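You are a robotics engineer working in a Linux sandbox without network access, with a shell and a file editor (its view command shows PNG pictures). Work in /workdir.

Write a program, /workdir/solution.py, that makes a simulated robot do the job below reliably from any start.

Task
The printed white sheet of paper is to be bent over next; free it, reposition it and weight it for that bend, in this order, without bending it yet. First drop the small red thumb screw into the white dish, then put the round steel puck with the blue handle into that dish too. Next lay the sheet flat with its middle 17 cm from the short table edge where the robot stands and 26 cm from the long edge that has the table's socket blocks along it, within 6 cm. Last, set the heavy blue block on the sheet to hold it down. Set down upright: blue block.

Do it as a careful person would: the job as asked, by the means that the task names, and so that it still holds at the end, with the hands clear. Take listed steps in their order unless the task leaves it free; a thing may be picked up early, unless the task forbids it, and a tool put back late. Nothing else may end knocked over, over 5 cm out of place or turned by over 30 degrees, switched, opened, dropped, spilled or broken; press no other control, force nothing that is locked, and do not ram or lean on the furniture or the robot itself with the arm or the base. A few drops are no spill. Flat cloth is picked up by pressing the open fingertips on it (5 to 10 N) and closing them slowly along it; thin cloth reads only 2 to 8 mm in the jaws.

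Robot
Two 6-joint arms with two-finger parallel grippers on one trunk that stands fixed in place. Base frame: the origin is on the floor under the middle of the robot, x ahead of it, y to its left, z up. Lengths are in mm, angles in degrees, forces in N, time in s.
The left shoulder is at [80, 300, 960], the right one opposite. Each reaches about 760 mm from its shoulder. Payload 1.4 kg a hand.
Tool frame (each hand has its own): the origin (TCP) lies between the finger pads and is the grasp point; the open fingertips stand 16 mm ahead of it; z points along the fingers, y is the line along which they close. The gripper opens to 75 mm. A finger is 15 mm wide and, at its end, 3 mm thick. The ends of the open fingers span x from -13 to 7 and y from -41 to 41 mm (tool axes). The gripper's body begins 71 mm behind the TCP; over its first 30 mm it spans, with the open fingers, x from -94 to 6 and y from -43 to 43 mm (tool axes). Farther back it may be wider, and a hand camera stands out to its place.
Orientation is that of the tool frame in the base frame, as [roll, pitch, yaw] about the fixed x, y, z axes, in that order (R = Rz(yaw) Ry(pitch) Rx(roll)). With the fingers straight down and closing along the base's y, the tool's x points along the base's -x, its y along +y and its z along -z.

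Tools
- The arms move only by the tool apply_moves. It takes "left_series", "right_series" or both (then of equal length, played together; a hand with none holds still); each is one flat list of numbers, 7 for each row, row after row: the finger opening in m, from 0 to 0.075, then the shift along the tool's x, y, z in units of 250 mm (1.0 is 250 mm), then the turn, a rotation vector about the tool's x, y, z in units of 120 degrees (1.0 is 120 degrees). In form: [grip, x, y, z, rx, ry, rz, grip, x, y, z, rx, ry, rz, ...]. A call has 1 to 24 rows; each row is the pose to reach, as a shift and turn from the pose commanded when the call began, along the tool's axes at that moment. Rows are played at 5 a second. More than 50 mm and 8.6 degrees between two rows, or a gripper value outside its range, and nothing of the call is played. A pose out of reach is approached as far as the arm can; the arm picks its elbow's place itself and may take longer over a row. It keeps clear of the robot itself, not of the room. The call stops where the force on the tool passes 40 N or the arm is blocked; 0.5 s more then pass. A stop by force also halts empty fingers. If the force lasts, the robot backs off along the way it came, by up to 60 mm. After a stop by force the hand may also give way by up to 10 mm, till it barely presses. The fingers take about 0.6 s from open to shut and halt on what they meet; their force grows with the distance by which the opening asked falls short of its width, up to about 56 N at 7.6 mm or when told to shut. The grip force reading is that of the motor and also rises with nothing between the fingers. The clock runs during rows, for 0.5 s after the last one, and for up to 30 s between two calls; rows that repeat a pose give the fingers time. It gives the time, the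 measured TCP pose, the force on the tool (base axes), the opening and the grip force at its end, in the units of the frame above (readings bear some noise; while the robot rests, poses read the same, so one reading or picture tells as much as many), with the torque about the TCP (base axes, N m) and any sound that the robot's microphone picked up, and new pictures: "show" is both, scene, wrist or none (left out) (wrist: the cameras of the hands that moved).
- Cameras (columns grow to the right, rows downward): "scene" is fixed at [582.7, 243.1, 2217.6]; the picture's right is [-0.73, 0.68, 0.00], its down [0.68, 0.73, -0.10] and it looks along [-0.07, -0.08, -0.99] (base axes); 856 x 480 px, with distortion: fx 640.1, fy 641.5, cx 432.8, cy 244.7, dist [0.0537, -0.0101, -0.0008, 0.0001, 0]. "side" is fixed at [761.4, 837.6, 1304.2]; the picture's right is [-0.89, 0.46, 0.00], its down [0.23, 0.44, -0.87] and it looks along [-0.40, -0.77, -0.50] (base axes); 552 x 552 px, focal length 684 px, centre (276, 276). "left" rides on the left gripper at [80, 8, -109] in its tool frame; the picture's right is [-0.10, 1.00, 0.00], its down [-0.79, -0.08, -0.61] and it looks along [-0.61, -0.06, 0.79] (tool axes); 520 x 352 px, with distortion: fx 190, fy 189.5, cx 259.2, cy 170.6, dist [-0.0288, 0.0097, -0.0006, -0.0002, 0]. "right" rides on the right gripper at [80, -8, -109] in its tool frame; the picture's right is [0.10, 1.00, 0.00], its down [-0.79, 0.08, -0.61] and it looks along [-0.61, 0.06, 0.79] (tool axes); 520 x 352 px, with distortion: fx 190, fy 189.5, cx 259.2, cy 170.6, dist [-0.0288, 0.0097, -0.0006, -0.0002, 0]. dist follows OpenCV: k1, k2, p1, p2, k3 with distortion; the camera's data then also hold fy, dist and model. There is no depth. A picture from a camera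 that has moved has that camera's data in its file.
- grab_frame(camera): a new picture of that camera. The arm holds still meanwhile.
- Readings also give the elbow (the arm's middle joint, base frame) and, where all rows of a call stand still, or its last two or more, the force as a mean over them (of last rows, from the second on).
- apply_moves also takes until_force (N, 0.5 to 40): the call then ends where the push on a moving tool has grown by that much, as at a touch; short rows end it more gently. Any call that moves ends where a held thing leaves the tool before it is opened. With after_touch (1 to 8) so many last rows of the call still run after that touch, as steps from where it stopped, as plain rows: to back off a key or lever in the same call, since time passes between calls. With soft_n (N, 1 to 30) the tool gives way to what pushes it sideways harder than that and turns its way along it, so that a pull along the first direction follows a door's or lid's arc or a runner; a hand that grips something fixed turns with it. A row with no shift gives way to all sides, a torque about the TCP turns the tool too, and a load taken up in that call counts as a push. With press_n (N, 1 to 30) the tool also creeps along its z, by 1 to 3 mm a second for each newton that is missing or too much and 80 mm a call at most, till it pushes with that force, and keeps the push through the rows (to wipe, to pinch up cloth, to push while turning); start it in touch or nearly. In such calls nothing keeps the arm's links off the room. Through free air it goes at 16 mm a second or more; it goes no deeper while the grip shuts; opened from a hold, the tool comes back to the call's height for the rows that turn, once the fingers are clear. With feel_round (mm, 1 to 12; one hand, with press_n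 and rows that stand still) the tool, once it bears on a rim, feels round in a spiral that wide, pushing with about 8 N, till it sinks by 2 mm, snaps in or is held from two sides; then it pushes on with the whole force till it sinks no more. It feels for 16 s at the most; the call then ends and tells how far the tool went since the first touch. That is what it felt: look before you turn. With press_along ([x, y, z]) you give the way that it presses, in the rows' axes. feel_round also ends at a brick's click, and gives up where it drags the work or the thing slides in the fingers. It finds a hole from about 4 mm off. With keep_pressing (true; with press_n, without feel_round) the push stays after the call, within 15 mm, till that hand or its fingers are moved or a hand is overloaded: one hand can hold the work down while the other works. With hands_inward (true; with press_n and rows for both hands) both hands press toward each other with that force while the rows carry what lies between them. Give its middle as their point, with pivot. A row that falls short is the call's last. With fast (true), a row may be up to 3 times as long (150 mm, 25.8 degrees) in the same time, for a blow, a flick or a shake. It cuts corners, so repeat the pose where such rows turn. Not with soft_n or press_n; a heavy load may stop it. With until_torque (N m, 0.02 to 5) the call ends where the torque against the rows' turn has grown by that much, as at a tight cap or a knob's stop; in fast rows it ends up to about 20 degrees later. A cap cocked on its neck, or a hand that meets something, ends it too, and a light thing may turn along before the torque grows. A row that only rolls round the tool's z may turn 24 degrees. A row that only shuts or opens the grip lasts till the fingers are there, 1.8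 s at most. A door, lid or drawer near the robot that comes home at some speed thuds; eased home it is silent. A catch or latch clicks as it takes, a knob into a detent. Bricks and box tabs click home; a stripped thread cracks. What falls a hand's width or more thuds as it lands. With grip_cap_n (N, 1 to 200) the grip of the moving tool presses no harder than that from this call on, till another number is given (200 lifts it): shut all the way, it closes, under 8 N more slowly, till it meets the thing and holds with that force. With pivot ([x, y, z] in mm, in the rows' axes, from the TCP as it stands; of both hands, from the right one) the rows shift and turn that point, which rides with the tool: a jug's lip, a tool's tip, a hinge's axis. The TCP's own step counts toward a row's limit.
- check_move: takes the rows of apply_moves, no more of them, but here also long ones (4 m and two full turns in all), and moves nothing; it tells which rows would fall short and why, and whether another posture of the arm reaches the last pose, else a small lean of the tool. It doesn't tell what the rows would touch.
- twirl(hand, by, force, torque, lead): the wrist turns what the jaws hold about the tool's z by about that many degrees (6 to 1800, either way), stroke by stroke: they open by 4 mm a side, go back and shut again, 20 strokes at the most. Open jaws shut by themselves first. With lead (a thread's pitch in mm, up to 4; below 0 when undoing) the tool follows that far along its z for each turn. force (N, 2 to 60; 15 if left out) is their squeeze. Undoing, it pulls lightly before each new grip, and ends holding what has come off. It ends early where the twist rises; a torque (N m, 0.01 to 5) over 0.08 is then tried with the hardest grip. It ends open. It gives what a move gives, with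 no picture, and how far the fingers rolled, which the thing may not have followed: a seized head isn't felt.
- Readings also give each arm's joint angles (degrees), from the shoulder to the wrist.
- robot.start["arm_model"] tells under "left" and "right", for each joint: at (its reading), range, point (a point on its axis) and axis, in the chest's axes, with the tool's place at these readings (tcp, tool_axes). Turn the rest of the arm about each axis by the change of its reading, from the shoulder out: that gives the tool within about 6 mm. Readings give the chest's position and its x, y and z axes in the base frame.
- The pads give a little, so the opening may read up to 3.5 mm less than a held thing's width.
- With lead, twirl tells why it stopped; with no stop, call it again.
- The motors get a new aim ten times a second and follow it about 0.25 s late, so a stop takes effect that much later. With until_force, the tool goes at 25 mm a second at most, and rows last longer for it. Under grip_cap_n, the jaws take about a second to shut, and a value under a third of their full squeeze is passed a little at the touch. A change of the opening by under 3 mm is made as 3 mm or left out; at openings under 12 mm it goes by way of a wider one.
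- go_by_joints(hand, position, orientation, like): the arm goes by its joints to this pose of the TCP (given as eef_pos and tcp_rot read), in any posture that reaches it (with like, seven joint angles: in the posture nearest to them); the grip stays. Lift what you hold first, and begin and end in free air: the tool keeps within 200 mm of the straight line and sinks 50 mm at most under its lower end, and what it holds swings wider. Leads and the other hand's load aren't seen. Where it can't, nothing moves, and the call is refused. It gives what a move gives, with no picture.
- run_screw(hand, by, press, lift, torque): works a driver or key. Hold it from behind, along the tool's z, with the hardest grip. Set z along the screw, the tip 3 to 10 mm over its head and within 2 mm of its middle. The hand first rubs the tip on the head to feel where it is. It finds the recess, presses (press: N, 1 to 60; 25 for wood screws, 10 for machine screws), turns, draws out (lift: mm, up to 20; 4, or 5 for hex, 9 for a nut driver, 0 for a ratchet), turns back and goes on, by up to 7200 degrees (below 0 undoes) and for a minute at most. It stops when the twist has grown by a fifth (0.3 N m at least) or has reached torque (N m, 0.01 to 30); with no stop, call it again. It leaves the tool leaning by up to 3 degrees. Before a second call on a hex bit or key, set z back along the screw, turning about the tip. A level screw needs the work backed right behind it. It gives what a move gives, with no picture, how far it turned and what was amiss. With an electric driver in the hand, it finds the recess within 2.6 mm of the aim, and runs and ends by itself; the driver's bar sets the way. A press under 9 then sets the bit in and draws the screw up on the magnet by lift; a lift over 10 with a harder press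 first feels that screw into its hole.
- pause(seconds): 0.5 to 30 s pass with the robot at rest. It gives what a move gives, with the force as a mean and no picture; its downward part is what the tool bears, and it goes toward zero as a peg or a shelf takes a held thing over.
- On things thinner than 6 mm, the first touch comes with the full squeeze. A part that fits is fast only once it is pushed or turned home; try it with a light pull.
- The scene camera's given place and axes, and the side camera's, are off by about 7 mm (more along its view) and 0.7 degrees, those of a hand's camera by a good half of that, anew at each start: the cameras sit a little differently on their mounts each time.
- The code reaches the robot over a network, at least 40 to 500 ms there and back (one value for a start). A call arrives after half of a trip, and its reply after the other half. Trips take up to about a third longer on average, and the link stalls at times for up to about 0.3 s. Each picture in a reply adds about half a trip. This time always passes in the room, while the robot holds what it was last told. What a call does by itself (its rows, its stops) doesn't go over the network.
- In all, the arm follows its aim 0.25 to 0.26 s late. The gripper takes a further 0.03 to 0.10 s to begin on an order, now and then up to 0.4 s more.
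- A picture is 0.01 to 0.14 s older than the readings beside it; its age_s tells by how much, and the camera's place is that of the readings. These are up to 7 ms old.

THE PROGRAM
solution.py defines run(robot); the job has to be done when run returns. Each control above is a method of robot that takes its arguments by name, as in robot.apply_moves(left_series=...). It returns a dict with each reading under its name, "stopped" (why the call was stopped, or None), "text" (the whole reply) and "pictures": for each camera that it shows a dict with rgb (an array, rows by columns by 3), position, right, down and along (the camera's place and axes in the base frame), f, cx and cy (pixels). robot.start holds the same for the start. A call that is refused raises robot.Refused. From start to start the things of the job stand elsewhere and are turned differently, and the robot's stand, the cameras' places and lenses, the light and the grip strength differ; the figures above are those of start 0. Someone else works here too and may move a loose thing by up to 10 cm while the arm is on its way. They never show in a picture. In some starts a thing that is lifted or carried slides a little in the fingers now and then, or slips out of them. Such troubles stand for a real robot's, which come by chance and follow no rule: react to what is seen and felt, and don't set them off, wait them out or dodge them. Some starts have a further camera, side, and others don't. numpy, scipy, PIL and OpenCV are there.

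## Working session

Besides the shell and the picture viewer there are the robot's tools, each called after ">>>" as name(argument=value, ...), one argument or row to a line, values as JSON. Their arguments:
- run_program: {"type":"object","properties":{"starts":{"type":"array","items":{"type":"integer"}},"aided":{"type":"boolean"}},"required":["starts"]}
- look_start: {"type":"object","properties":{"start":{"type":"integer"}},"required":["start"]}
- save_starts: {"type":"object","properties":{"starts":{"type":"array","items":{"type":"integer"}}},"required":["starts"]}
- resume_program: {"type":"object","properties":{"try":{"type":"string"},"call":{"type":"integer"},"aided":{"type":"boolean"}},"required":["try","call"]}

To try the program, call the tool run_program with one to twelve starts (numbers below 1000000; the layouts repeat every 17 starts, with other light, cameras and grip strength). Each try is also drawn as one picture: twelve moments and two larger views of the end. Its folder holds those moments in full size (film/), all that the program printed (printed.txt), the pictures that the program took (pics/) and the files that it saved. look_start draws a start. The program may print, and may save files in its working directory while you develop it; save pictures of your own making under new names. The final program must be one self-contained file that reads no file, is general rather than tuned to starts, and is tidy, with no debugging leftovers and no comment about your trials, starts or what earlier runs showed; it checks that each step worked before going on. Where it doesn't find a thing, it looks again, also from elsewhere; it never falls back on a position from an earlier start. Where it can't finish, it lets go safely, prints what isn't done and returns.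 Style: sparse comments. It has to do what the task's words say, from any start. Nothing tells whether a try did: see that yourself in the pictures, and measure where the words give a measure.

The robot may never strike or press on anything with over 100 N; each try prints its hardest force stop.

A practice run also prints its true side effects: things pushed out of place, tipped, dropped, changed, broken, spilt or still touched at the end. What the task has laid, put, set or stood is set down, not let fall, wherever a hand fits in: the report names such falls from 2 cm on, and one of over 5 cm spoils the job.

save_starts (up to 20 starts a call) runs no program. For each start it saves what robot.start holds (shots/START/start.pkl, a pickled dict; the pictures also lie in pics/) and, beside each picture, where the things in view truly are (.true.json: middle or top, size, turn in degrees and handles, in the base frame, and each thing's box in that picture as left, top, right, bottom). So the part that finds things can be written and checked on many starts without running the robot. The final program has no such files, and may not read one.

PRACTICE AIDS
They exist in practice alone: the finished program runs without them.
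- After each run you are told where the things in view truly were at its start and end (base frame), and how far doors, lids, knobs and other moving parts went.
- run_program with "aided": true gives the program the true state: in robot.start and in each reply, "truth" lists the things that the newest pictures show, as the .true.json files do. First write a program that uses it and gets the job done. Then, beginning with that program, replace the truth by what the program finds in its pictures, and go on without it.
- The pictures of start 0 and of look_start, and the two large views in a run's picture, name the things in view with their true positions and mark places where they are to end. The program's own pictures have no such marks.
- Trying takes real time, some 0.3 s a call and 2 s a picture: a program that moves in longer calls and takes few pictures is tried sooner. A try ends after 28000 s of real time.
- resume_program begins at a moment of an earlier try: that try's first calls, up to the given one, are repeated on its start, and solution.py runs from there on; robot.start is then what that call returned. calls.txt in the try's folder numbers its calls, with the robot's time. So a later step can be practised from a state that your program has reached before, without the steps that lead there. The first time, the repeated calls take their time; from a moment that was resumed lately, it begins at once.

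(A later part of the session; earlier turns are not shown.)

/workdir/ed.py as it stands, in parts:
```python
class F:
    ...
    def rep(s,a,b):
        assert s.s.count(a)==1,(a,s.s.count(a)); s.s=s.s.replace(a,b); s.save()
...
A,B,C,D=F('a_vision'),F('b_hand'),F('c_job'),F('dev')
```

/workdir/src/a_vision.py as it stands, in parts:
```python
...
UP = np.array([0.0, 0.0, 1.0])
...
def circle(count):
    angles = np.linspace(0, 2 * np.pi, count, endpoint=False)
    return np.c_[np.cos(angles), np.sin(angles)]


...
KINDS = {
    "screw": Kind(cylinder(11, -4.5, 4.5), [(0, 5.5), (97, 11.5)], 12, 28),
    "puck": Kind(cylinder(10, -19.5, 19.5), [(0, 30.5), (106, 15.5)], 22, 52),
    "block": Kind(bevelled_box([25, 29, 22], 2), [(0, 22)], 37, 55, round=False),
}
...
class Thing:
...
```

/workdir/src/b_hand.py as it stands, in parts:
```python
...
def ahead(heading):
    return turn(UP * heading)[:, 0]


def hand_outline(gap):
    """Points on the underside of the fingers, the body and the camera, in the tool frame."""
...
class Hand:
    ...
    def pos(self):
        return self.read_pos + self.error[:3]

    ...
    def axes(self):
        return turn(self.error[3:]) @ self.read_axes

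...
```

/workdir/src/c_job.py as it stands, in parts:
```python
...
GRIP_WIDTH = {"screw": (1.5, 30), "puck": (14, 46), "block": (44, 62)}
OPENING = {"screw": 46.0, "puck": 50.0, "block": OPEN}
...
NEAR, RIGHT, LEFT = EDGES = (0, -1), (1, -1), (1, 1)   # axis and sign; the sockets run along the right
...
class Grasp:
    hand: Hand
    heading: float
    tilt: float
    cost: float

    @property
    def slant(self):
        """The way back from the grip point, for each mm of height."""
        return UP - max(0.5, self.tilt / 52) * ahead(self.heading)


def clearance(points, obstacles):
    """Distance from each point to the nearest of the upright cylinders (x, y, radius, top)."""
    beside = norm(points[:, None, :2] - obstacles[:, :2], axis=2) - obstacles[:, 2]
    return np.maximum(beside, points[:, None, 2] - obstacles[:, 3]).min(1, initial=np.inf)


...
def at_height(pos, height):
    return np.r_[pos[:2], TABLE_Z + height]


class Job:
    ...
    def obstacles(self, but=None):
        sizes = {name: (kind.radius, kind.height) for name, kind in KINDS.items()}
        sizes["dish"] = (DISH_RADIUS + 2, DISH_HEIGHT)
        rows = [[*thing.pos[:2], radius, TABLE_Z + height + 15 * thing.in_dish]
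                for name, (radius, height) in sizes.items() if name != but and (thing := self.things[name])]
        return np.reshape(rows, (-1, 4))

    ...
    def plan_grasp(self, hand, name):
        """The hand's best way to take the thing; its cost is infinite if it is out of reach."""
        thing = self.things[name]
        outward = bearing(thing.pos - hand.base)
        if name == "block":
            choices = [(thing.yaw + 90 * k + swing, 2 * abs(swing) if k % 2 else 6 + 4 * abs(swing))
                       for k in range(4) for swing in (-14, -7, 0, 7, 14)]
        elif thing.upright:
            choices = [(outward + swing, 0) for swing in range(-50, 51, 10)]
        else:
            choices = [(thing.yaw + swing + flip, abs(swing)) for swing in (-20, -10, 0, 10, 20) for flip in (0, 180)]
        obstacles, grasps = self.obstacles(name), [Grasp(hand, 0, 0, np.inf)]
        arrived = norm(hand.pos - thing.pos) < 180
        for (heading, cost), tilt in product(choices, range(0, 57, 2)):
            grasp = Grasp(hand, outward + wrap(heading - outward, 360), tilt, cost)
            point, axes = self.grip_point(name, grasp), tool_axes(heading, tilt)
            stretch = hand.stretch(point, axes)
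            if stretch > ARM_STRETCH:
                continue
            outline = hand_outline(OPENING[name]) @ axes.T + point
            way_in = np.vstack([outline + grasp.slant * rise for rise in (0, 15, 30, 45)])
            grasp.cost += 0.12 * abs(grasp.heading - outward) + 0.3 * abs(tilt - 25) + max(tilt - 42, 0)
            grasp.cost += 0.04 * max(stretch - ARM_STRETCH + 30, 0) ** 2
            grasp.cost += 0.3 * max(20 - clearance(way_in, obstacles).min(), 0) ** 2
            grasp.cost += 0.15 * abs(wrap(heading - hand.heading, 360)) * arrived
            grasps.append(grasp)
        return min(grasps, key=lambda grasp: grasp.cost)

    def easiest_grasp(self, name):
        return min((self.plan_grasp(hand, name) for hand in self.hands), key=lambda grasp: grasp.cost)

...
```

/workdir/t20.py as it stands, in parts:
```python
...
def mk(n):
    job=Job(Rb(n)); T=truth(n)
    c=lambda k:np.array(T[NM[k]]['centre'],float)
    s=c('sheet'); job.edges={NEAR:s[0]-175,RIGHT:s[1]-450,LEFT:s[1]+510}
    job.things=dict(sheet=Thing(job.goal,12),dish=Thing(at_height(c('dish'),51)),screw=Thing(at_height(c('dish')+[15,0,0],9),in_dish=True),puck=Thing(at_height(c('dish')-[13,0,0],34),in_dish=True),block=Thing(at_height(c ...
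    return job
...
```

View /workdir/view/o.png

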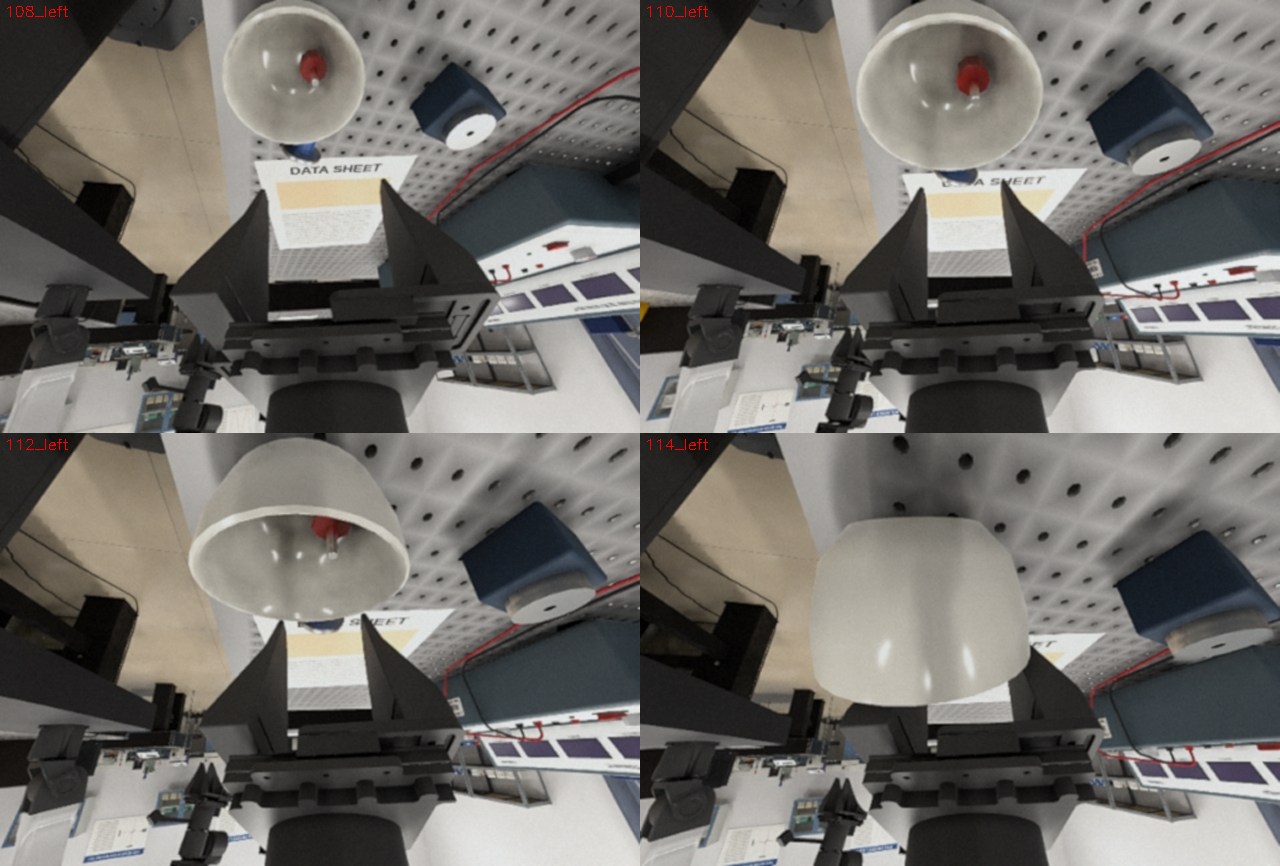

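View /workdir/view/s.png

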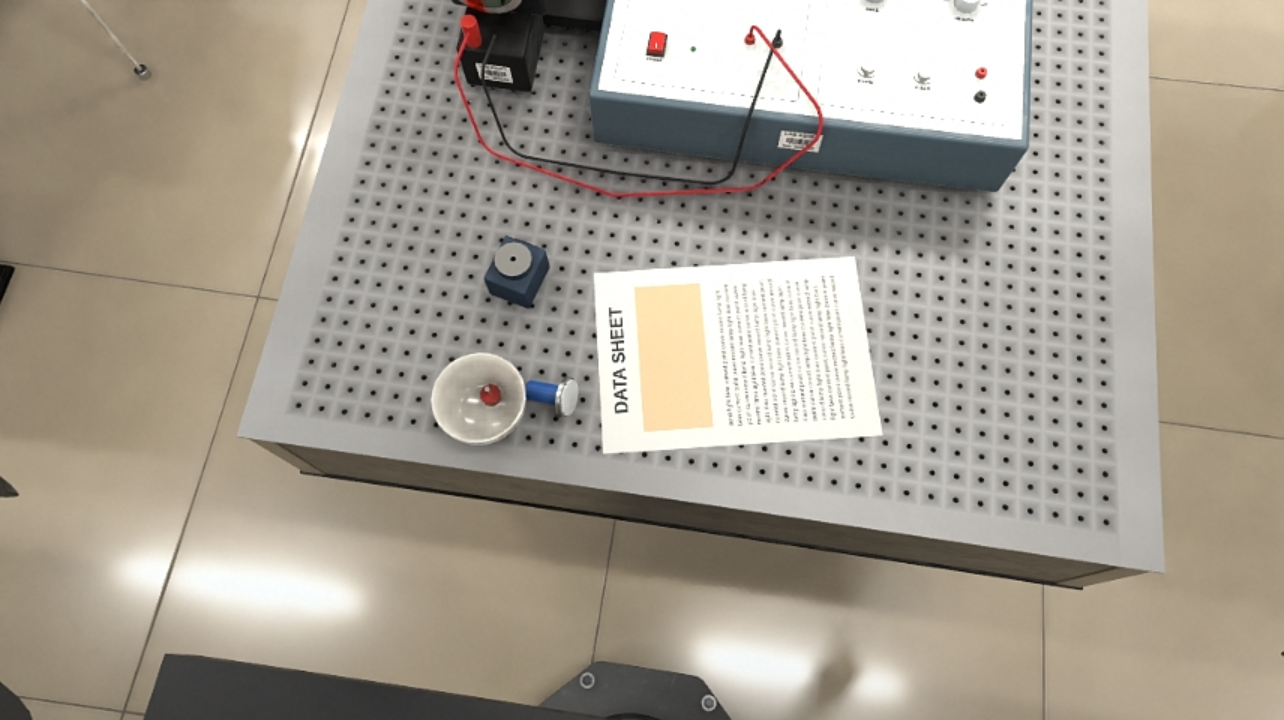

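```bash
cd /workdir && grep -n "TROUBLE\|PICK\|SCENE" runs/021_start67/log.txt | head -60; awk '/PICK block/{c++} c>=1' runs/021_start67/log.txt | head -120 | cut -c1-260
```

```text
18:9 SCENE p4 309
24:PICK screw left -22.96665816091405 24 0.3
62:39 SCENE p11 309
68:PICK puck left -26.209370692293355 54 21.672194493455688
103:67 SCENE p17 313
109:PICK puck left -36.50972287823244 24 0.3
147:97 SCENE p24 313
170:114 SCENE p26 342
179:PICK block left -13.24291199550321 38 34.06422927609793
187:TROUBLE the block is not seen where it was
189:123 SCENE p30 343
198:PICK block left -3.334482860569078 22 59.8838120565873
221:TROUBLE the left arm came to the end of its reach
235:153 SCENE p37 342
244:PICK block left 16.13540892871889 24 45.9634928857256
268:TROUBLE the left arm came to the end of its reach
282:184 SCENE p44 343
291:PICK block left 17.121129263836544 22 45.25684654857774
315:TROUBLE stopped in row 5 (left hand): the held thing left the tool; the commanded pose is now the measured one
321:208 SCENE p51 345
330:PICK block left 13.846171452514913 20 16.679676067545877
353:TROUBLE the left arm came to the end of its reach
368:239 SCENE p58 345
377:PICK block left 9.43674591908077 16 37.82213961289366
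404:TROUBLE the left arm came to the end of its reach
417:271 SCENE p65 344
426:PICK block left 10.080319584085085 16 39.21043787666913
449:TROUBLE the left arm came to the end of its reach
464:302 SCENE p72 345
473:PICK block left 11.097910129032309 18 31.9880609813942
493:TROUBLE stopped in row 5 (left hand): the held thing left the tool; the commanded pose is now the measured one
PICK block left -13.24291199550321 38 34.06422927609793
117 r t226 dp [-226.4 -355.2 -8.5] pos [274.6 -557. 935.7] lag [-1.6 7. -3.8] 0.2 tilt 14.5 Fz -1.3 g 75.1 el 101
118 l t229 dp [325.9 -242.7 -29.9] pos [605.4 319.3 925.9] lag [0.8 1.3 14.] 0.7 tilt 38.2 Fz -2.2 g 75.1 el 70
119 look p28 (80, 180) OK err [0.5 2.4 -1.9 0.6 -0.4 -0.6] innov [0.5 2.4 -1.9 -0.3 -0.1 0.2] m 96
   block [672.8 297. 822.] yaw 90 mis 0.7 err [2.8 -0.] z [800. 855.] tilt 0 91.0
   rise 92 miss [4.1 -7.7 1.9] plan -14 40 34
120 l t232 dp [27.6 -14.9 -46.] pos [632.1 306.1 876.8] lag [-1. 0.5 12.7] 0.3 tilt 39.3 Fz -0.3 g 75.1 el 69
   p29 steer (52, 89) [-0.2 -0.1 0.3] [inf inf inf] fill 0.09 vis 1.00 MOVED to [589.0, 320.0, 827.0]
TROUBLE the block is not seen where it was
122 l t237 dp [-353.4 254.4 62.9] pos [279.7 554.7 932.6] lag [3. -4.2 -6.5] 0.4 tilt 14.9 Fz -2.0 g 75.1 el 102
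123 SCENE p30 343
   46.678196 sheet NONE [555.0, -191.0, 800.0]
   [59.5 14.4] dish [521.2 242.3 851.] err [1.2 0.3] z [800. 852.] tilt 0
   screw [538.4 242.6 809.5] IN err [1.4 -0.4] z [804. 832.] tilt 0
   puck [504.1 243.8 834.5] IN err [-2.9 0.8] z [801. 867.] tilt 18
   block [588.8 321.6 822.] yaw 87 mis 0.9 err [-0.2 1.6] z [800. 855.] tilt 0 87.0
124 r t244 dp [237.5 359.5 8.8] pos [516.2 -200.2 948.9] lag [0.1 0.4 -0.5] 0.8 tilt 12.7 Fz -3.6 g 75.1 el 42
125 look p31 (121, 317) OK err [-0.9 -0.7 0.8 0.2 -1.3 2.3] innov [0.3 -1.1 -0.7 -0.2 -0.1 -0.2] m 98
   85.76924 sheet [555.6 -189.5 800.] yaw 14 err [0.6 1.5] z 0 tilt None
PICK block left -3.334482860569078 22 59.8838120565873
126 r t249 dp [-238. -359.2 -8.1] pos [275.8 -559.6 937.] lag [-0. 4.4 -2.6] 0.4 tilt 14.5 Fz -2.5 g 75.1 el 100
127 l t252 dp [260.9 -227.6 -13.8] pos [540.7 331. 926.3] lag [2.2 -0.1 -1.] 0.7 tilt 22.3 Fz -3.1 g 75.1 el 68
128 look p32 (120, 203) OK err [-0.2 1.2 -1. 0.4 -0.3 -0.9] innov [0.1 0.7 -0.6 -0.2 -0.2 -0.] m 96
   block [591.4 321.2 822.] yaw 88 mis 0.9 err [2.4 1.2] z [800. 855.] tilt 0 87.0
   rise 92 miss [2. -21. 5.2] plan 12 22 52
129 l t255 dp [19.7 -16.7 -47.7] pos [561.7 314.6 881.1] lag [3.3 -0.5 2.1] 0.9 tilt 22.4 Fz -0.3 g 75.1 el 67
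   p33 steer (44, 101) [-0.1 -0. -0.5] [0.2 0.3 0.3] fill 0.91 vis 1.00
   rise 50 miss [2.3 0.3 2.2] plan 12 22 52
131 l t258 dp [12.4 2.8 -30.9] pos [569.9 316.2 848.8] lag [-1.1 -2. 0.8] 0.7 tilt 21.1 Fz -0.2 g 75.1 el 66
   p34 steer (57, 116) [-0.1 -0.8 -0.] [0.9 -0. 1.1] fill 0.88 vis 1.00
   rise 22 miss [-3.7 1.6 1.3] plan 12 22 52
133 l t260 dp [10.9 3.8 -14.9] pos [582.4 317.1 833.8] lag [-0.3 -4.1 -0.6] 0.5 tilt 21.8 Fz 0.6 g 75.1 el 63
   p35 steer (62, 121) [-1.2 -0.5 -1.1] [0.7 -0. 1.] fill 0.90 vis 1.00
   rise 7 miss [-0.6 2.7 -1.2] plan 12 22 52
135 l t262 dp [3. 3.4 -5.7] pos [585.5 319.2 828.6] lag [0.2 -4.8 0.] 0.4 tilt 22.0 Fz -0.4 g 75.1 el 62
   rise 0 miss [0.5 0.7 0.4] plan 12 22 52
136 l t264 dp [0. 0. 0.] pos [587.6 321.6 828.6] lag [2.1 2.4 0.] 0.6 tilt 22.6 Fz 0.3 g 49.9 el 62
137 l t266 dp [30.2 1.6 44.6] pos [589.1 322.1 831.] lag [-26.6 1.3 -42.2] 7.9 tilt 22.9 Fz -7.7 g 49.9 el 62
138 l t268 dp [-1.5 -0.5 25.6] pos [590.3 319.5 849.3] lag [-23.8 -0.8 -49.5] 8.1 tilt 22.3 Fz -8.4 g 49.9 el 57
   CARRY block 3 [69 94 94 94 94 94 94 94 94 94 94 72 50 29 28 28 28 28 28 28 28 28 28 28]
139 l t271 dp [-123.3 -318.3 7.3] pos [598.6 217.6 926.6] lag [-16.3 14.9 -45.6] 7.9 tilt 23.0 Fz -7.0 g 49.9 el 18 ["left hand out of reach, approached as far as the arm can: row 10 (row 10: the arm can't take that pose from this posture; short by 10.0 mm and
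140 l t273 dp [-27.7 4.2 0.] pos [568.8 222.2 916.7] lag [-18.3 15.3 -55.3] 9.1 tilt 21.8 Fz -6.0 g 49.9 el 51
TROUBLE the left arm came to the end of its reach
   CARRY block 0 [90 109 109 109 94 94 94 94 75]
141 l t275 dp [21.5 102.6 -13.] pos [586.3 320.4 913.4] lag [-22.1 11. -45.5] 7.8 tilt 23.8 Fz -9.4 g 49.9 el 50
142 l t278 dp [1.5 0.6 -52.9] pos [584.5 320.5 863.6] lag [-25.5 10.4 -42.5] 7.5 tilt 22.8 Fz -6.1 g 49.9 el 60
143 l t280 dp [3.3 0.5 -25.1] pos [586.6 321.1 840.6] lag [-26.7 10.5 -40.4] 7.4 tilt 22.6 Fz -6.7 g 49.9 el 62
144 l t281 dp [0. 0. -5.] pos [586.9 321. 835.6] lag [-26.4 10.3 -40.5] 7.5 tilt 22.5 Fz -8.1 g 49.9 el 62
145 l t282 dp [-0.2 0.1 -5.] pos [586.6 321.1 831.] lag [-26.6 10.3 -40.] 7.5 tilt 22.6 Fz -7.2 g 49.9 el 63
146 l t283 dp [-0. 0. -5.] pos [587.6 321. 830.9] lag [-25.6 10.3 -35.2] 7.3 tilt 22.8 Fz -5.8 g 49.9 el 63
147 l t285 dp [-0.5 0.1 -5.] pos [587.6 321. 830.5] lag [-25.1 10.2 -30.5] 6.8 tilt 23.1 Fz -0.8 g 49.9 el 64
148 l t287 dp [-24.8 10.8 -30.5] pos [586.5 322.7 829.3] lag [-1.3 1.1 -1.2] 0.5 tilt 23.2 Fz 3.6 g 49.9 el 64
   AT RELEASE block [590.5 322.8 800.8] yaw 0 err [1.5 2.8] z [800. 856.] tilt 1 92.0
150 l t290 dp [0. 0. 0.] pos [586.6 320.6 829.4] lag [-1.2 -1. -1.1] 0.3 tilt 23.2 Fz -0.4 g 74.9 el 64
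151 l t293 dp [-7.9 -0.3 73.4] pos [577.5 331.7 888.1] lag [-2.2 10.4 -15.8] 1.3 tilt 22.4 Fz -3.7 g 74.9 el 57
152 l t296 dp [-299. 228.7 51.9] pos [275.5 554.4 946.3] lag [-1.6 -4.6 7.1] 1.3 tilt 15.6 Fz -2.2 g 74.9 el 101
153 SCENE p37 342
   47.63149 sheet NONE [555.0, -191.0, 800.0]
   [59.4 14.6] dish [521.1 242.2 851.] err [1.1 0.2] z [800. 852.] tilt 0
   screw [538.4 242.6 809.5] IN err [1.4 -0.4] z [804. 832.] tilt 0
   puck [503.8 244. 834.5] IN err [-3.2 1.] z [801. 867.] tilt 18
   block [588.9 321.7 822.] yaw 92 mis 0.9 err [-1.1 1.7] z [800. 855.] tilt 0 92.0
154 r t304 dp [235. 360.6 7.4] pos [514.4 -199.1 949.] lag [1.1 -0.2 1.1] 0.8 tilt 12.3 Fz -4.4 g 75.1 el 42
155 look p38 (111, 303) OK err [-0.5 -0.9 0.8 0.2 -1.3 2.4] innov [0.5 -1.1 -0.6 -0.1 -0. -0.1] m 98
   87.64275 sheet [555.9 -192. 800.] yaw 14 err [0.9 -1.] z 0 tilt None
PICK block left 16.13540892871889 24 45.9634928857256
156 r t309 dp [-236.4 -360.2 -8.4] pos [273.7 -557.7 936.8] lag [-1.8 6.1 -2.8] 0.2 tilt 14.7 Fz -2.2 g 75.1 el 101
157 l t312 dp [266.9 -250.6 -25.9] pos [544.4 310.9 927.4] lag [-0.1 0.5 13.8] 1.7 tilt 24.8 Fz 0.8 g 74.9 el 70
158 look p39 (106, 194) OK err [-0.4 0.7 -0.5 0.7 -0.1 -0.7] innov [0.2 -0. 0.1 0. -0.1 0.2] m 96
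   block [593. 322. 822.] yaw 93 mis 0.8 err [3. 2.] z [800. 855.] tilt 0 92.0
   rise 92 miss [5.5 3.2 5.6] plan 10 22 35
159 l t315 dp [17.3 5.8 -49.4] pos [562.8 315.9 878.8] lag [0.5 -0.3 14.4] 1.5 tilt 21.7 Fz 0.4 g 74.9 el 66
   p40 steer (54, 94) [-0.1 -1.7 -0.4] [0.8 1.4 1.1] fill 0.89 vis 1.00
   rise 50 miss [1.9 1.3 0.8] plan 10 22 35
161 l t317 dp [12.2 3.4 -29.5] pos [574.8 318.7 849.9] lag [-0.6 -0.7 14.3] 1.3 tilt 21.6 Fz -0.2 g 74.9 el 65
   p41 steer (58, 129) [-1.3 -1.5 -1.3] [1.2 1.2 1.8] fill 0.86 vis 1.00
   rise 22 miss [-0.9 0.4 0.8] plan 10 22 35
163 l t320 dp [8.5 1.9 -15.4] pos [583.6 320.2 835.5] lag [-0.2 -0.8 14.8] 1.3 tilt 22.0 Fz 0.9 g 74.9 el 63
   p42 steer (62, 124) [-1. -0.6 -2.3] [1.5 1. 2.3] fill 0.87 vis 1.00
   rise 7 miss [1.1 -0.2 0.1] plan 10 22 35
165 l t321 dp [2.5 0.3 -7.5] pos [585.9 320.9 827.4] lag [-0.9 -0.7 14.2] 1.4 tilt 22.0 Fz -0.2 g 74.9 el 62
   rise 0 miss [-0.8 -0.2 -0.3] plan 10 22 35
166 l t324 dp [0. 0. 0.] pos [588. 322.2 827.6] lag [2.1 1.3 0.2] 1.2 tilt 22.5 Fz -0.3 g 49.9 el 62
167 l t326 dp [30.3 1.4 44.4] pos [591.5 322.7 830.2] lag [-24.7 0.4 -41.6] 7.5 tilt 22.9 Fz -7.8 g 49.9 el 61
168 l t328 dp [-3.5 -0.5 25.4] pos [586.8 322.3 839.8] lag [-25.9 0.6 -57.5] 8.5 tilt 21.5 Fz -11.5 g 49.9 el 59
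169 l t329 dp [1.2 -0.1 15.8] pos [590.3 322.5 856.] lag [-23.5 0.9 -57.1] 9.1 tilt 21.9 Fz -11.0 g 49.9 el 55
   CARRY block 3 [69 94 94 94 94 94 94 94 94 94 94 72 50 28 28 28 28 28 28 28 28 28 28 28]
170 l t332 dp [-125.4 -320.2 -0.4] pos [602.8 232.5 929.2] lag [-13.4 14.7 -49.6] 8.2 tilt 23.7 Fz -6.9 g 49.9 el 22 ["left hand out of reach, approached as far as the arm can: row 9 (row 9: the arm can't take that pose from this posture; short by 10.0 mm and 
171 l t334 dp [-27.8 3.5 0.] pos [571.3 235.4 920.7] lag [-16.9 14.2 -57.9] 9.2 tilt 22.7 Fz -6.2 g 49.9 el 52
TROUBLE the left arm came to the end of its reach
   CARRY block 4 [93 94 94 94 94 94 94 94 75]
172 l t336 dp [18.9 89.4 -17.8] pos [584.1 320.6 900.6] lag [-22.9 10.1 -60.3] 9.5 tilt 22.0 Fz -6.3 g 49.9 el 50
173 l t338 dp [4. 1.2 -41.] pos [584.1 322. 862.6] lag [-27.1 10.3 -57.3] 9.2 tilt 22.8 Fz -8.4 g 49.9 el 60
174 l t340 dp [4. -0.3 -25.] pos [588. 322.3 852.4] lag [-27.2 10.9 -42.6] 7.7 tilt 24.0 Fz -7.5 g 49.9 el 62
175 l t341 dp [0. 0. -5.] pos [587.9 322.4 847.4] lag [-27.3 11. -42.6] 7.7 tilt 23.9 Fz -8.2 g 49.9 el 63
176 l t342 dp [0. -0.1 -5.] pos [587.6 322.4 842.9] lag [-27.6 11.1 -42.1] 7.8 tilt 23.9 Fz -7.3 g 49.9 el 64
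177 l t344 dp [0.2 -0.1 -5.] pos [587.9 322.2 841.9] lag [-27.5 10.9 -38.1] 7.8 tilt 24.0 Fz -3.9 g 49.9 el 64
178 l t345 dp [0. 0.1 -5.] pos [587.9 322.4 841.6] lag [-27.6 11.1 -33.4] 7.8 tilt 24.0 Fz 0.0 g 49.9 el 64
179 l t347 dp [-27.3 11.7 -33.4] pos [586.8 324.5 840.3] lag [-1.4 1.4 -1.3] 1.0 tilt 24.3 Fz 3.3 g 49.9 el 65
   AT RELEASE block [592.6 324.8 812.8] yaw 0 err [3.6 3.8] z [800. 860.] tilt 5 93.0
181 l t350 dp [0. 0. 0.] pos [586.2 332.3 840.2] lag [-2. 9.2 -1.4] 1.8 tilt 24.3 Fz 1.1 g 74.9 el 65
182 l t352 dp [-8.2 -0.5 73.2] pos [577.4 331.8 899.2] lag [-2.3 9.2 -15.5] 2.1 tilt 23.2 Fz -1.8 g 74.9 el 58
183 l t356 dp [-299. 228.7 40.8] pos [270. 549.7 944.8] lag [-7.1 -9.4 5.6] 2.6 tilt 16.2 Fz 1.2 g 74.9 el 104
184 SCENE p44 343
   46.721935 sheet NONE [555.0, -191.0, 800.0]
   [59.5 14.] dish [521.2 242.3 851.] err [1.2 0.3] z [800. 852.] tilt 0
   screw [538.4 242.6 809.5] IN err [1.4 -0.4] z [804. 832.] tilt 0
   puck [503.8 244. 834.5] IN err [-3.2 1.] z [801. 867.] tilt 18
   block [588.3 322.8 822.] yaw 93 mis 0.9 err [-0.7 1.8] z [800. 855.] tilt 0 93.0
185 r t363 dp [238.1 358.9 7.6] pos [514.7 -198.4 948.2] lag [-1.5 2.2 -0.] 0.9 tilt 12.7 Fz -4.8 g 75.1 el 43
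186 look p45 (114, 309) OK err [-0.8 -0.2 0.9 0.2 -1.3 2.3] innov [0.1 -0.2 -0.5 -0.1 -0.1 -0.2] m 98
   86.08972 sheet [555.7 -189.5 800.] yaw 14 err [0.7 1.5] z 0 tilt None
PICK block left 17.121129263836544 22 45.25684654857774
187 r t368 dp [-236.4 -361.9 -7.7] pos [276.1 -561.7 937.3] lag [0.8 2.3 -2.4] 0.3 tilt 14.5 Fz 1.0 g 75.1 el 100
188 l t372 dp [274. -251.2 -23.6] pos [551.7 311.1 927.6] lag [0.8 1.7 12.5] 3.0 tilt 22.9 Fz -1.5 g 74.9 el 63
189 look p46 (103, 198) OK err [-0.1 0.6 -0. 0.7 -0. -0.6] innov [0.5 -0.2 0.4 0.1 -0. 0.3] m 96
   block [591.8 323. 822.] yaw 93 mis 0.9 err [2.8 2.] z [800. 855.] tilt 0 93.0
   rise 92 miss [12.9 6.5 3.3] plan 10 22 38
190 l t375 dp [8.6 6.6 -50.1] pos [563.7 316.3 883.1] lag [3.4 0.4 17.5] 3.0 tilt 22.3 Fz 0.7 g 74.9 el 66
   p47 steer (53, 97) [-0.8 -1.4 -0.4] [0.9 1.3 1.2] fill 0.88 vis 1.00
```

```bash
cd /workdir && cat fake.py; cat t20.py; cat ed.py; cat t17.py; python3 - <<'E'
import glob,re,numpy as np
# did the dish ever jump between two surveys?
for f in sorted(glob.glob('/workdir/runs/*/log.txt')):
    P=[];sc=False
    for l in open(f):
        if 'SCENE' in l: sc=True
        m=re.search(r'dish \[([-\d.]+) ([-\d.]+) [\d.]+\] err \[([-\d.]+) ([-\d.]+)\]',l)
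        if m: v=list(map(float,m.groups())); P.append([v[0]-v[2],v[1]-v[3]])
    if len(P)>1:
        d=np.linalg.norm(np.diff(P,axis=0),axis=1)
        if d.max()>15: print(f, d.max().round(), P[0], P[-1])
E
```

```text
import pickle,os,sys,numpy as np
os.chdir('/tmp'); 
src=''.join(open(f'/workdir/src/{n}.py').read() for n in ('a_vision','b_hand','c_job'))
exec(''.join(l for l in src.splitlines(True) if '#DEV' not in l))
os.chdir('/workdir')
from util import *
np.set_printoptions(precision=1,suppress=True,linewidth=250)
class Rb:
    def __init__(s,n): s.start=load(n)
from fake import *
def mk(n):
    job=Job(Rb(n)); T=truth(n)
    c=lambda k:np.array(T[NM[k]]['centre'],float)
    s=c('sheet'); job.edges={NEAR:s[0]-175,RIGHT:s[1]-450,LEFT:s[1]+510}
    job.things=dict(sheet=Thing(job.goal,12),dish=Thing(at_height(c('dish'),51)),screw=Thing(at_height(c('dish')+[15,0,0],9),in_dish=True),puck=Thing(at_height(c('dish')-[13,0,0],34),in_dish=True),block=Thing(at_height(c('block'),22),T[NM['block']]['yaw']))
    return job
if __name__=='__main__':
  for n in range(17):
    job=mk(n)
    g=job.easiest_grasp('block'); h=g.hand; spot=job.free_spot('block')
    h.read_pos=job.grip_point('block',g); h.read_axes=tool_axes(g.heading,g.tilt); h.gap=50
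    foot=at_height(job.things['block'].pos,0)
    h.load=Load('block',h.axes.T@(foot-h.pos),g.tilt,foot); h.read_pos=h.read_pos+28*UP
    out=[]
    h.move=lambda *poses,**k: out.extend(p+a@h.load.place for p,a in poses)
    job.carry(h,spot+CARRY_HEIGHT*UP); out=np.array(out)
    print(n,h.side,g.tilt,'dish',job.things['dish'].pos[:2],'block',foot[:2],'spot',spot[:2],'max',out[:,2].max()-800,'n>50',(out[:,2]>850).sum(),'/',len(out),'mind',norm(out[:,:2]-job.things['dish'].pos[:2],axis=1).min().round())
class F:
    def __init__(s,n): s.p=f'/workdir/src/{n}.py'; s.s=open(s.p).read()
    def rep(s,a,b):
        assert s.s.count(a)==1,(a,s.s.count(a)); s.s=s.s.replace(a,b); s.save()
    def between(s,a,b,new):
        i=s.s.index(a); j=s.s.index(b,i) if b else len(s.s); s.s=s.s[:i]+new+s.s[j:]; s.save()
    def save(s): open(s.p,'w').write(s.s)
A,B,C,D=F('a_vision'),F('b_hand'),F('c_job'),F('dev')
from util import *
import sys,glob; sys.path.insert(0,'src')
from a_vision import *
from multiprocessing import Pool
np.set_printoptions(precision=2,suppress=True,linewidth=250)
def comp(v,low,high,c,low2,high2):
    t=find_dish(v,low,high); a=v.dev
    f=find_dish(v,low2,high2); b=v.dev
    return [a[0],a[0]/max(a[1],.01),norm(t.pos[:2]-c) if t else 99,b[0],b[0]/max(b[1],.01),f is not None]
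def one(run):
    out=[]
    if isinstance(run,int):
        v=fitted(run,'scene'); c=np.array(truth(run)[NM['dish']]['centre'][:2]); r=comp(v,[400,-475],[800,560],c,[400,-475],[800,c[1]-60]); r[2]=min(r[2],abs(r[2]-25),abs(r[2]-35)); return [(2,run,0,r)]
    for d in runviews(run):
        T=d['truth'].get(NM['dish'])
        if not T or 'dish' not in d.get('asked',[]): continue
        c=np.array(T['centre'][:2]); v=asview(d)
        if d['side']=='scene': out.append((0,run,d['pic'],comp(v,[400,-475],[800,560],c,[400,-475],[800,c[1]-30])))
        else: out.append((1,run,d['pic'],comp(v,c-40,c+40,c,c+[-150,-200],c+[150,-20])))
    return out
if __name__=='__main__':
    runs=[r.split('/')[-1] for p in sys.argv[1:] for r in glob.glob(f'runs/{p}*')]
    R=sum(Pool(2).map(one,runs),[])
    for k in (0,1):
        S=[r for r in R if r[0]==k]; a=np.array([r[3] for r in S]); print(k,len(a)); print(np.percentile(a,[0,1,5,50,95,100],axis=0))
        for col,sg in ((0,1),(2,-1)): print([(S[i][1],S[i][2],float(round(a[i,col],2))) for i in np.argsort(sg*a[:,col])[:4]])
/workdir/runs/011_start16/log.txt 259.0 [522.0, 242.0] [653.0, 18.0]
/workdir/runs/013_start11/log.txt 26.0 [567.0, 338.0] [581.0, 368.0]
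/workdir/runs/013_start16/log.txt 84.0 [522.0, 242.0] [573.0, 308.0]
/workdir/runs/018_start50/log.txt 28.0 [522.0, 242.0] [510.0, 267.0]
```

```bash
cd /workdir && for r in 011_start16 013_start11 013_start16 018_start50; do echo == $r; grep -n "dish \[\|PICK\|TROUBLE\|INJ" runs/$r/log.txt | cut -c1-110 | head -24; done; grep -h "MOVED" runs/*/log.txt | wc -l; grep -B12 "MOVED" runs/01[3-7]*/log.txt runs/021*/log.txt | grep PICK | awk '{print $2}' | sort | uniq -c
```

```text
== 011_start16
15:   [92.7 36.9] dish [522. 241.9 851.] err [-0. -0.1] z [800. 852.] tilt 0
19:PICK screw left -22.991776521183375 24 0.3
41:   [62.1 0.] dish [522.9 241.9 851.] err [0.9 -0.1] z [800. 852.] tilt 0
57:   [91.3 36.5] dish [523.1 241.7 851.] err [0.1 -0.3] z [800. 852.] tilt 0
61:PICK puck left -26.224687009837748 52 18.289007199737142
83:   [38.5 0.] dish [527.9 243.8 851.] err [4.9 1.8] z [800. 852.] tilt 0
91:TROUBLE something is in the puck's way
105:   [55.3 35.1] dish [651.8 17.8 851.] err [-1.2 -0.2] z [800. 852.] tilt 0
128:   [79.4 34.] dish [651.8 17.6 851.] err [-1.2 -0.4] z [800. 852.] tilt 0
132:PICK block left 1.5210441003121276 38 4.098078313642841
168:   [79.3 35.] dish [651.7 17.6 851.] err [-1.3 -0.4] z [800. 852.] tilt 0
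172:PICK block right 58.51431903083659 24 8.40771704250158
206:   [79.6 39.1] dish [651.8 17.6 851.] err [-1.2 -0.4] z [800. 852.] tilt 0
== 013_start11
22:   [91.5 43.9] dish [567.8 337.5 851.] err [0.8 -0.5] z [800. 852.] tilt 0
26:PICK screw left -34.177508870390284 24 0.3
51:   [72.4 0.] dish [568.8 339.3 851.] err [1.8 1.3] z [800. 852.] tilt 0
69:   [89.2 39.9] dish [571.1 337.9 851.] err [1.1 -1.1] z [800. 852.] tilt 0
73:PICK puck right 18.131551391930113 26 0.3
93:TROUBLE the right arm stopped: stopped in row 10 (right hand): the held thing left the tool; the commanded 
100:   [88.5 40.4] dish [571. 337.8 851.] err [1. -1.2] z [800. 852.] tilt 0
104:PICK puck left -34.30020772210224 24 0.3
129:TROUBLE the left arm stopped: stopped in row 6 (left hand): the held thing left the tool; the commanded po
137:   [88.3 42.2] dish [571.1 337.8 851.] err [1.1 -1.2] z [800. 852.] tilt 0
141:PICK puck left -31.27784288129688 24 0.3
164:   [75.6 30.7] dish [579.9 365.7 851.] err [1.9 1.7] z [800. 852.] tilt 0
179:   [79.4 41.1] dish [582. 368.6 851.] err [1. 0.6] z [800. 852.] tilt 0
204:   [80.6 42.2] dish [582. 367.5 851.] err [1. -0.5] z [800. 852.] tilt 0
208:PICK block left -5.800379659044795 30 3.971415097495032
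243:   [80.8 41.7] dish [582. 367.6 851.] err [1. -0.4] z [800. 852.] tilt 0
247:PICK block right 58.78742301866583 34 11.764554160951414
286:   [80.5 43.7] dish [582. 367.5 851.] err [1. -0.5] z [800. 852.] tilt 0
== 013_start16
15:   [92.8 36.9] dish [522. 241.9 851.] err [-0. -0.1] z [800. 852.] tilt 0
19:PICK screw left -22.99184776213596 24 0.3
42:TROUBLE the dish is no longer where it was
57:   [92.8 36.4] dish [573.6 307.7 851.] err [-0.4 -0.3] z [800. 852.] tilt 0
61:PICK screw left -22.74387672630763 24 0.3
82:   [72.3 0.] dish [575.3 307.9 851.] err [1.3 -0.1] z [800. 852.] tilt 0
99:   [92.2 36.] dish [574.5 307.5 851.] err [-0.5 -0.5] z [800. 852.] tilt 0
103:PICK puck left -26.22428088568544 54 21.18539851861658
139:   [92.1 36.] dish [574.5 307.5 851.] err [-0.5 -0.5] z [800. 852.] tilt 0
143:PICK puck left -36.25140045727941 24 0.3
164:TROUBLE the left arm stopped: stopped in row 6 (left hand): the held thing left the tool; the commanded po
171:   [92. 37.9] dish [574.5 307.5 851.] err [-0.5 -0.5] z [800. 852.] tilt 0
175:PICK puck left -30.794192325866387 24 0.3
197:   [47.6 0.] dish [575. 307.9 851.] err [-0. -0.1] z [800. 852.] tilt 0
213:   [86. 35.9] dish [573.1 307.5 851.] err [0.1 -0.5] z [800. 852.] tilt 0
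236:   [86.2 34.8] dish [573. 307.5 851.] err [0. -0.5] z [800. 852.] tilt 0
240:PICK block left -0.492511988277507 36 43.38621839215137
246:TROUBLE the block has moved
250:   [86.2 34.1] dish [573.1 307.5 851.] err [0.1 -0.5] z [800. 852.] tilt 0
254:PICK block left -0.7697332347143243 36 43.185396210011525
260:TROUBLE the block has moved
264:   [86.1 35.5] dish [573.1 307.5 851.] err [0.1 -0.5] z [800. 852.] tilt 0
268:PICK block left 0.687134146321839 36 47.13099496219817
274:TROUBLE the block has moved
== 018_start50
15:   [62. 15.5] dish [521. 242.3 851.] err [-1. 0.3] z [800. 852.] tilt 0
19:PICK screw left -23.013348726425562 24 0.3
44:INJECTED screw
48:   [61.6 15.8] dish [521. 242.3 851.] err [-1. 0.3] z [800. 852.] tilt 0
52:PICK screw left -26.257632447519136 30 1.5
74:   [100.1 14.7] dish [522.4 243.2 851.] err [0.4 1.2] z [800. 852.] tilt 0
92:   [61.6 16.2] dish [523.4 241.9 851.] err [-0.6 -0.1] z [800. 852.] tilt 0
96:PICK puck left -26.252331279451603 54 20.86476570745569
121:INJECTED puck
125:   [62. 15.] dish [523.4 241.8 851.] err [-0.6 -0.2] z [800. 852.] tilt 0
129:PICK puck left -36.10118699993366 24 0.3
151:   [65.8 15.7] dish [523.7 243.2 851.] err [-0.3 1.2] z [800. 852.] tilt 0
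168:   [52.6 14.5] dish [521. 241.8 851.] err [-2. -0.2] z [800. 852.] tilt 0
188:INJECTED sheet
192:   [46.7 15.1] dish [508.6 268. 851.] err [-1.4 1.] z [800. 852.] tilt 0
216:   [52.6 16.2] dish [508.6 267.2 851.] err [-1.4 0.2] z [800. 852.] tilt 0
220:PICK block left -11.696751014256511 34 51.360019464127724
257:   [52.5 15.2] dish [508.6 267.2 851.] err [-1.4 0.2] z [800. 852.] tilt 0
261:PICK block right 54.392129543687496 24 8.360739916136446
297:   [53. 15.] dish [508.6 267.2 851.] err [-1.4 0.2] z [800. 852.] tilt 0
16
      5 block
      1 puck
```

```bash
cd /workdir && cp -r src src_bak_021 && python3 - <<'E'
from ed import *
C.rep('''    cost: float

    @property
    def slant''','''    cost: float
    room: float = np.inf

    @property
    def slant''')
C.rep('''        arrived = norm(hand.pos - thing.pos) < 180
''','''        outline = np.vstack([hand_outline(gap) for gap in (OPENING[name], GRIP_WIDTH[name][0])])
        arrived = norm(hand.pos - thing.pos) < 180
''')
C.rep('''            outline = hand_outline(OPENING[name]) @ axes.T + point
            way_in = np.vstack([outline + grasp.slant * rise for rise in (0, 15, 30, 45)])
''','''            way_in = np.vstack([outline @ axes.T + point + grasp.slant * rise for rise in (0, 8, 15, 30, 45)])
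            grasp.room = clearance(way_in, obstacles).min()
''')
C.rep('0.3 * max(20 - clearance(way_in, obstacles).min(), 0) ** 2','0.3 * max(20 - grasp.room, 0) ** 2')
E
cat > t21.py <<'E'
from t20 import *
rng=np.random.default_rng(1)
R=[]
for k in range(90):
    n=int(rng.integers(17)); job=mk(n); dish=job.things['dish']
    name=['screw','puck','block'][k%3]; up=name=='block' or rng.random()<.4
    ang=rng.uniform(-150,-10) if name!='block' else rng.uniform(-100,100); d={'screw':44,'puck':58,'block':76}[name]+rng.uniform(0,25)
    p=at_height(dish.pos+d*ahead(ang),KINDS[name].rests[not up][1])
    if p[0]<job.edges[NEAR]+10: continue
    if name=='screw': job.things['puck']=None
    if name!='block' and norm((p-job.things['block'].pos)[:2])<55: continue
    job.things[name]=Thing(p,rng.uniform(0,360),up)
    g=job.easiest_grasp(name)
    spots=dish.pos+np.c_[circle(24)*34,np.zeros(24)]
    ob=job.obstacles('dish'); ob=ob[norm(ob[:,:2]-dish.pos[:2],axis=1)>33]
    room=np.minimum(clearance(spots-50*UP,ob),spots[:,0]-job.edges[NEAR]+25)
    dish.pos=spots[room.argmax()]
    g2=job.easiest_grasp(name)
    R.append((name,up,round(ang),round(d),g.hand.side[0],g.tilt,round(g.room),'->',g2.hand.side[0],g2.tilt,round(g2.room)))
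for r in sorted(R,key=lambda r:(r[0],r[6])): print(*r,end=' | ')
E
python3 t21.py
```

```text
block True 66 78 l 26 -1 -> l 22 13 | block True -48 83 l 26 2 -> l 24 16 | block True 51 80 l 28 4 -> l 24 16 | block True 57 83 l 0 4 -> l 18 13 | block True 57 82 l 28 4 -> l 26 20 | block True 81 76 l 36 6 -> l 30 19 | block True -79 92 r 38 8 -> r 30 19 | block True 83 77 l 34 9 -> l 26 21 | block True -6 83 l 26 9 -> l 24 22 | block True -87 77 r 38 9 -> r 40 31 | block True -25 92 l 26 9 -> l 24 22 | block True -12 92 l 26 9 -> l 24 26 | block True -51 82 l 26 10 -> l 24 22 | block True -84 81 l 36 10 -> r 48 21 | block True -51 88 l 26 10 -> l 22 19 | block True 93 92 l 26 11 -> l 24 22 | block True 51 89 l 26 12 -> l 24 21 | block True 58 95 l 26 12 -> l 24 22 | block True 51 84 l 26 12 -> l 26 19 | block True -82 92 l 26 12 -> l 24 23 | block True 93 87 l 36 12 -> l 26 20 | block True -4 98 l 24 13 -> l 24 22 | block True 68 94 l 24 13 -> l 24 21 | block True 52 85 l 26 13 -> l 26 19 | block True -11 85 l 24 13 -> l 24 22 | block True -68 100 l 24 13 -> l 24 22 | block True -54 97 l 26 16 -> l 24 30 | block True 15 96 l 26 18 -> l 24 22 | block True -3 101 l 24 21 -> l 24 22 | block True 91 100 l 24 30 -> l 0 16 | puck False -63 61 l 8 -13 -> l 44 13 | puck False -34 68 l 26 -11 -> l 26 10 | puck False -57 62 l 24 -9 -> l 24 12 | puck False -57 69 l 26 -8 -> l 26 19 | puck False -54 62 l 26 -6 -> l 24 12 | puck False -72 70 l 26 -5 -> l 12 14 | puck False -29 76 l 38 -4 -> l 26 18 | puck True -18 63 l 44 -3 -> l 26 16 | puck False -127 59 l 32 -2 -> l 34 19 | puck False -110 77 l 38 -1 -> l 24 23 | puck False -99 77 l 38 0 -> l 24 28 | puck False -143 60 l 36 0 -> l 24 28 | puck False -58 64 r 56 1 -> l 22 16 | puck False -102 72 l 20 1 -> l 34 12 | puck False -134 74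 l 38 2 -> l 12 15 | puck True -106 72 l 24 2 -> l 24 24 | puck True -126 63 l 24 2 -> l 26 19 | puck False -125 74 l 22 2 -> l 18 16 | puck False -78 66 l 36 2 -> l 26 20 | puck True -32 71 l 26 4 -> l 26 18 | puck False -37 82 l 30 4 -> l 24 26 | puck True -149 65 l 28 4 -> l 24 21 | puck True -17 74 l 24 5 -> l 26 19 | puck True -124 75 r 42 9 -> l 24 20 | puck True -113 77 r 42 11 -> l 24 27 | puck False -133 76 r 48 14 -> r 48 42 | screw False -111 48 l 0 -24 -> l 24 4 | screw False -53 57 r 44 -18 -> l 40 12 | screw False -141 48 l 6 -18 -> r 52 9 | screw True -79 44 r 42 -17 -> r 42 16 | screw True -33 45 l 26 -17 -> l 26 5 | screw False -26 52 l 20 -16 -> l 28 0 | screw False -141 60 l 24 -15 -> l 26 16 | screw False -59 59 l 26 -15 -> r 42 13 | screw False -62 61 l 38 -13 -> l 38 15 | screw True -50 51 l 24 -13 -> l 26 8 | screw False -74 63 l 26 -11 -> l 32 15 | screw True -15 54 l 18 -10 -> l 28 5 | screw True -28 54 l 18 -10 -> l 28 5 | screw True -135 49 l 14 -9 -> r 38 22 | screw True -97 52 r 34 -8 -> r 34 22 | screw True -71 54 r 56 -8 -> r 44 19 | screw True -43 61 l 26 -7 -> l 18 16 | screw False -150 53 l 30 -7 -> l 24 21 | screw False -130 68 r 56 -6 -> l 26 17 | screw False -108 55 l 34 -6 -> l 32 19 | screw False -49 65 l 20 -6 -> l 18 16 | screw False -32 67 l 22 -6 -> l 24 16 | screw True -35 63 l 26 -6 -> l 24 16 | screw True -37 64 l 26 -5 -> l 24 17 | screw True -96 58 r 50 -4 -> l 32 15 | screw True -56 67 l 26 -2 -> l 26 19 | screw False -120 63 r 50 -2 -> r 54 26 | screw False -90 66 l 38 0 -> l 26 20 | screw False -123 64 r 44 2 -> r 44 35 | screw False -113 65 r 38 4 -> r 28 26 | 
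```

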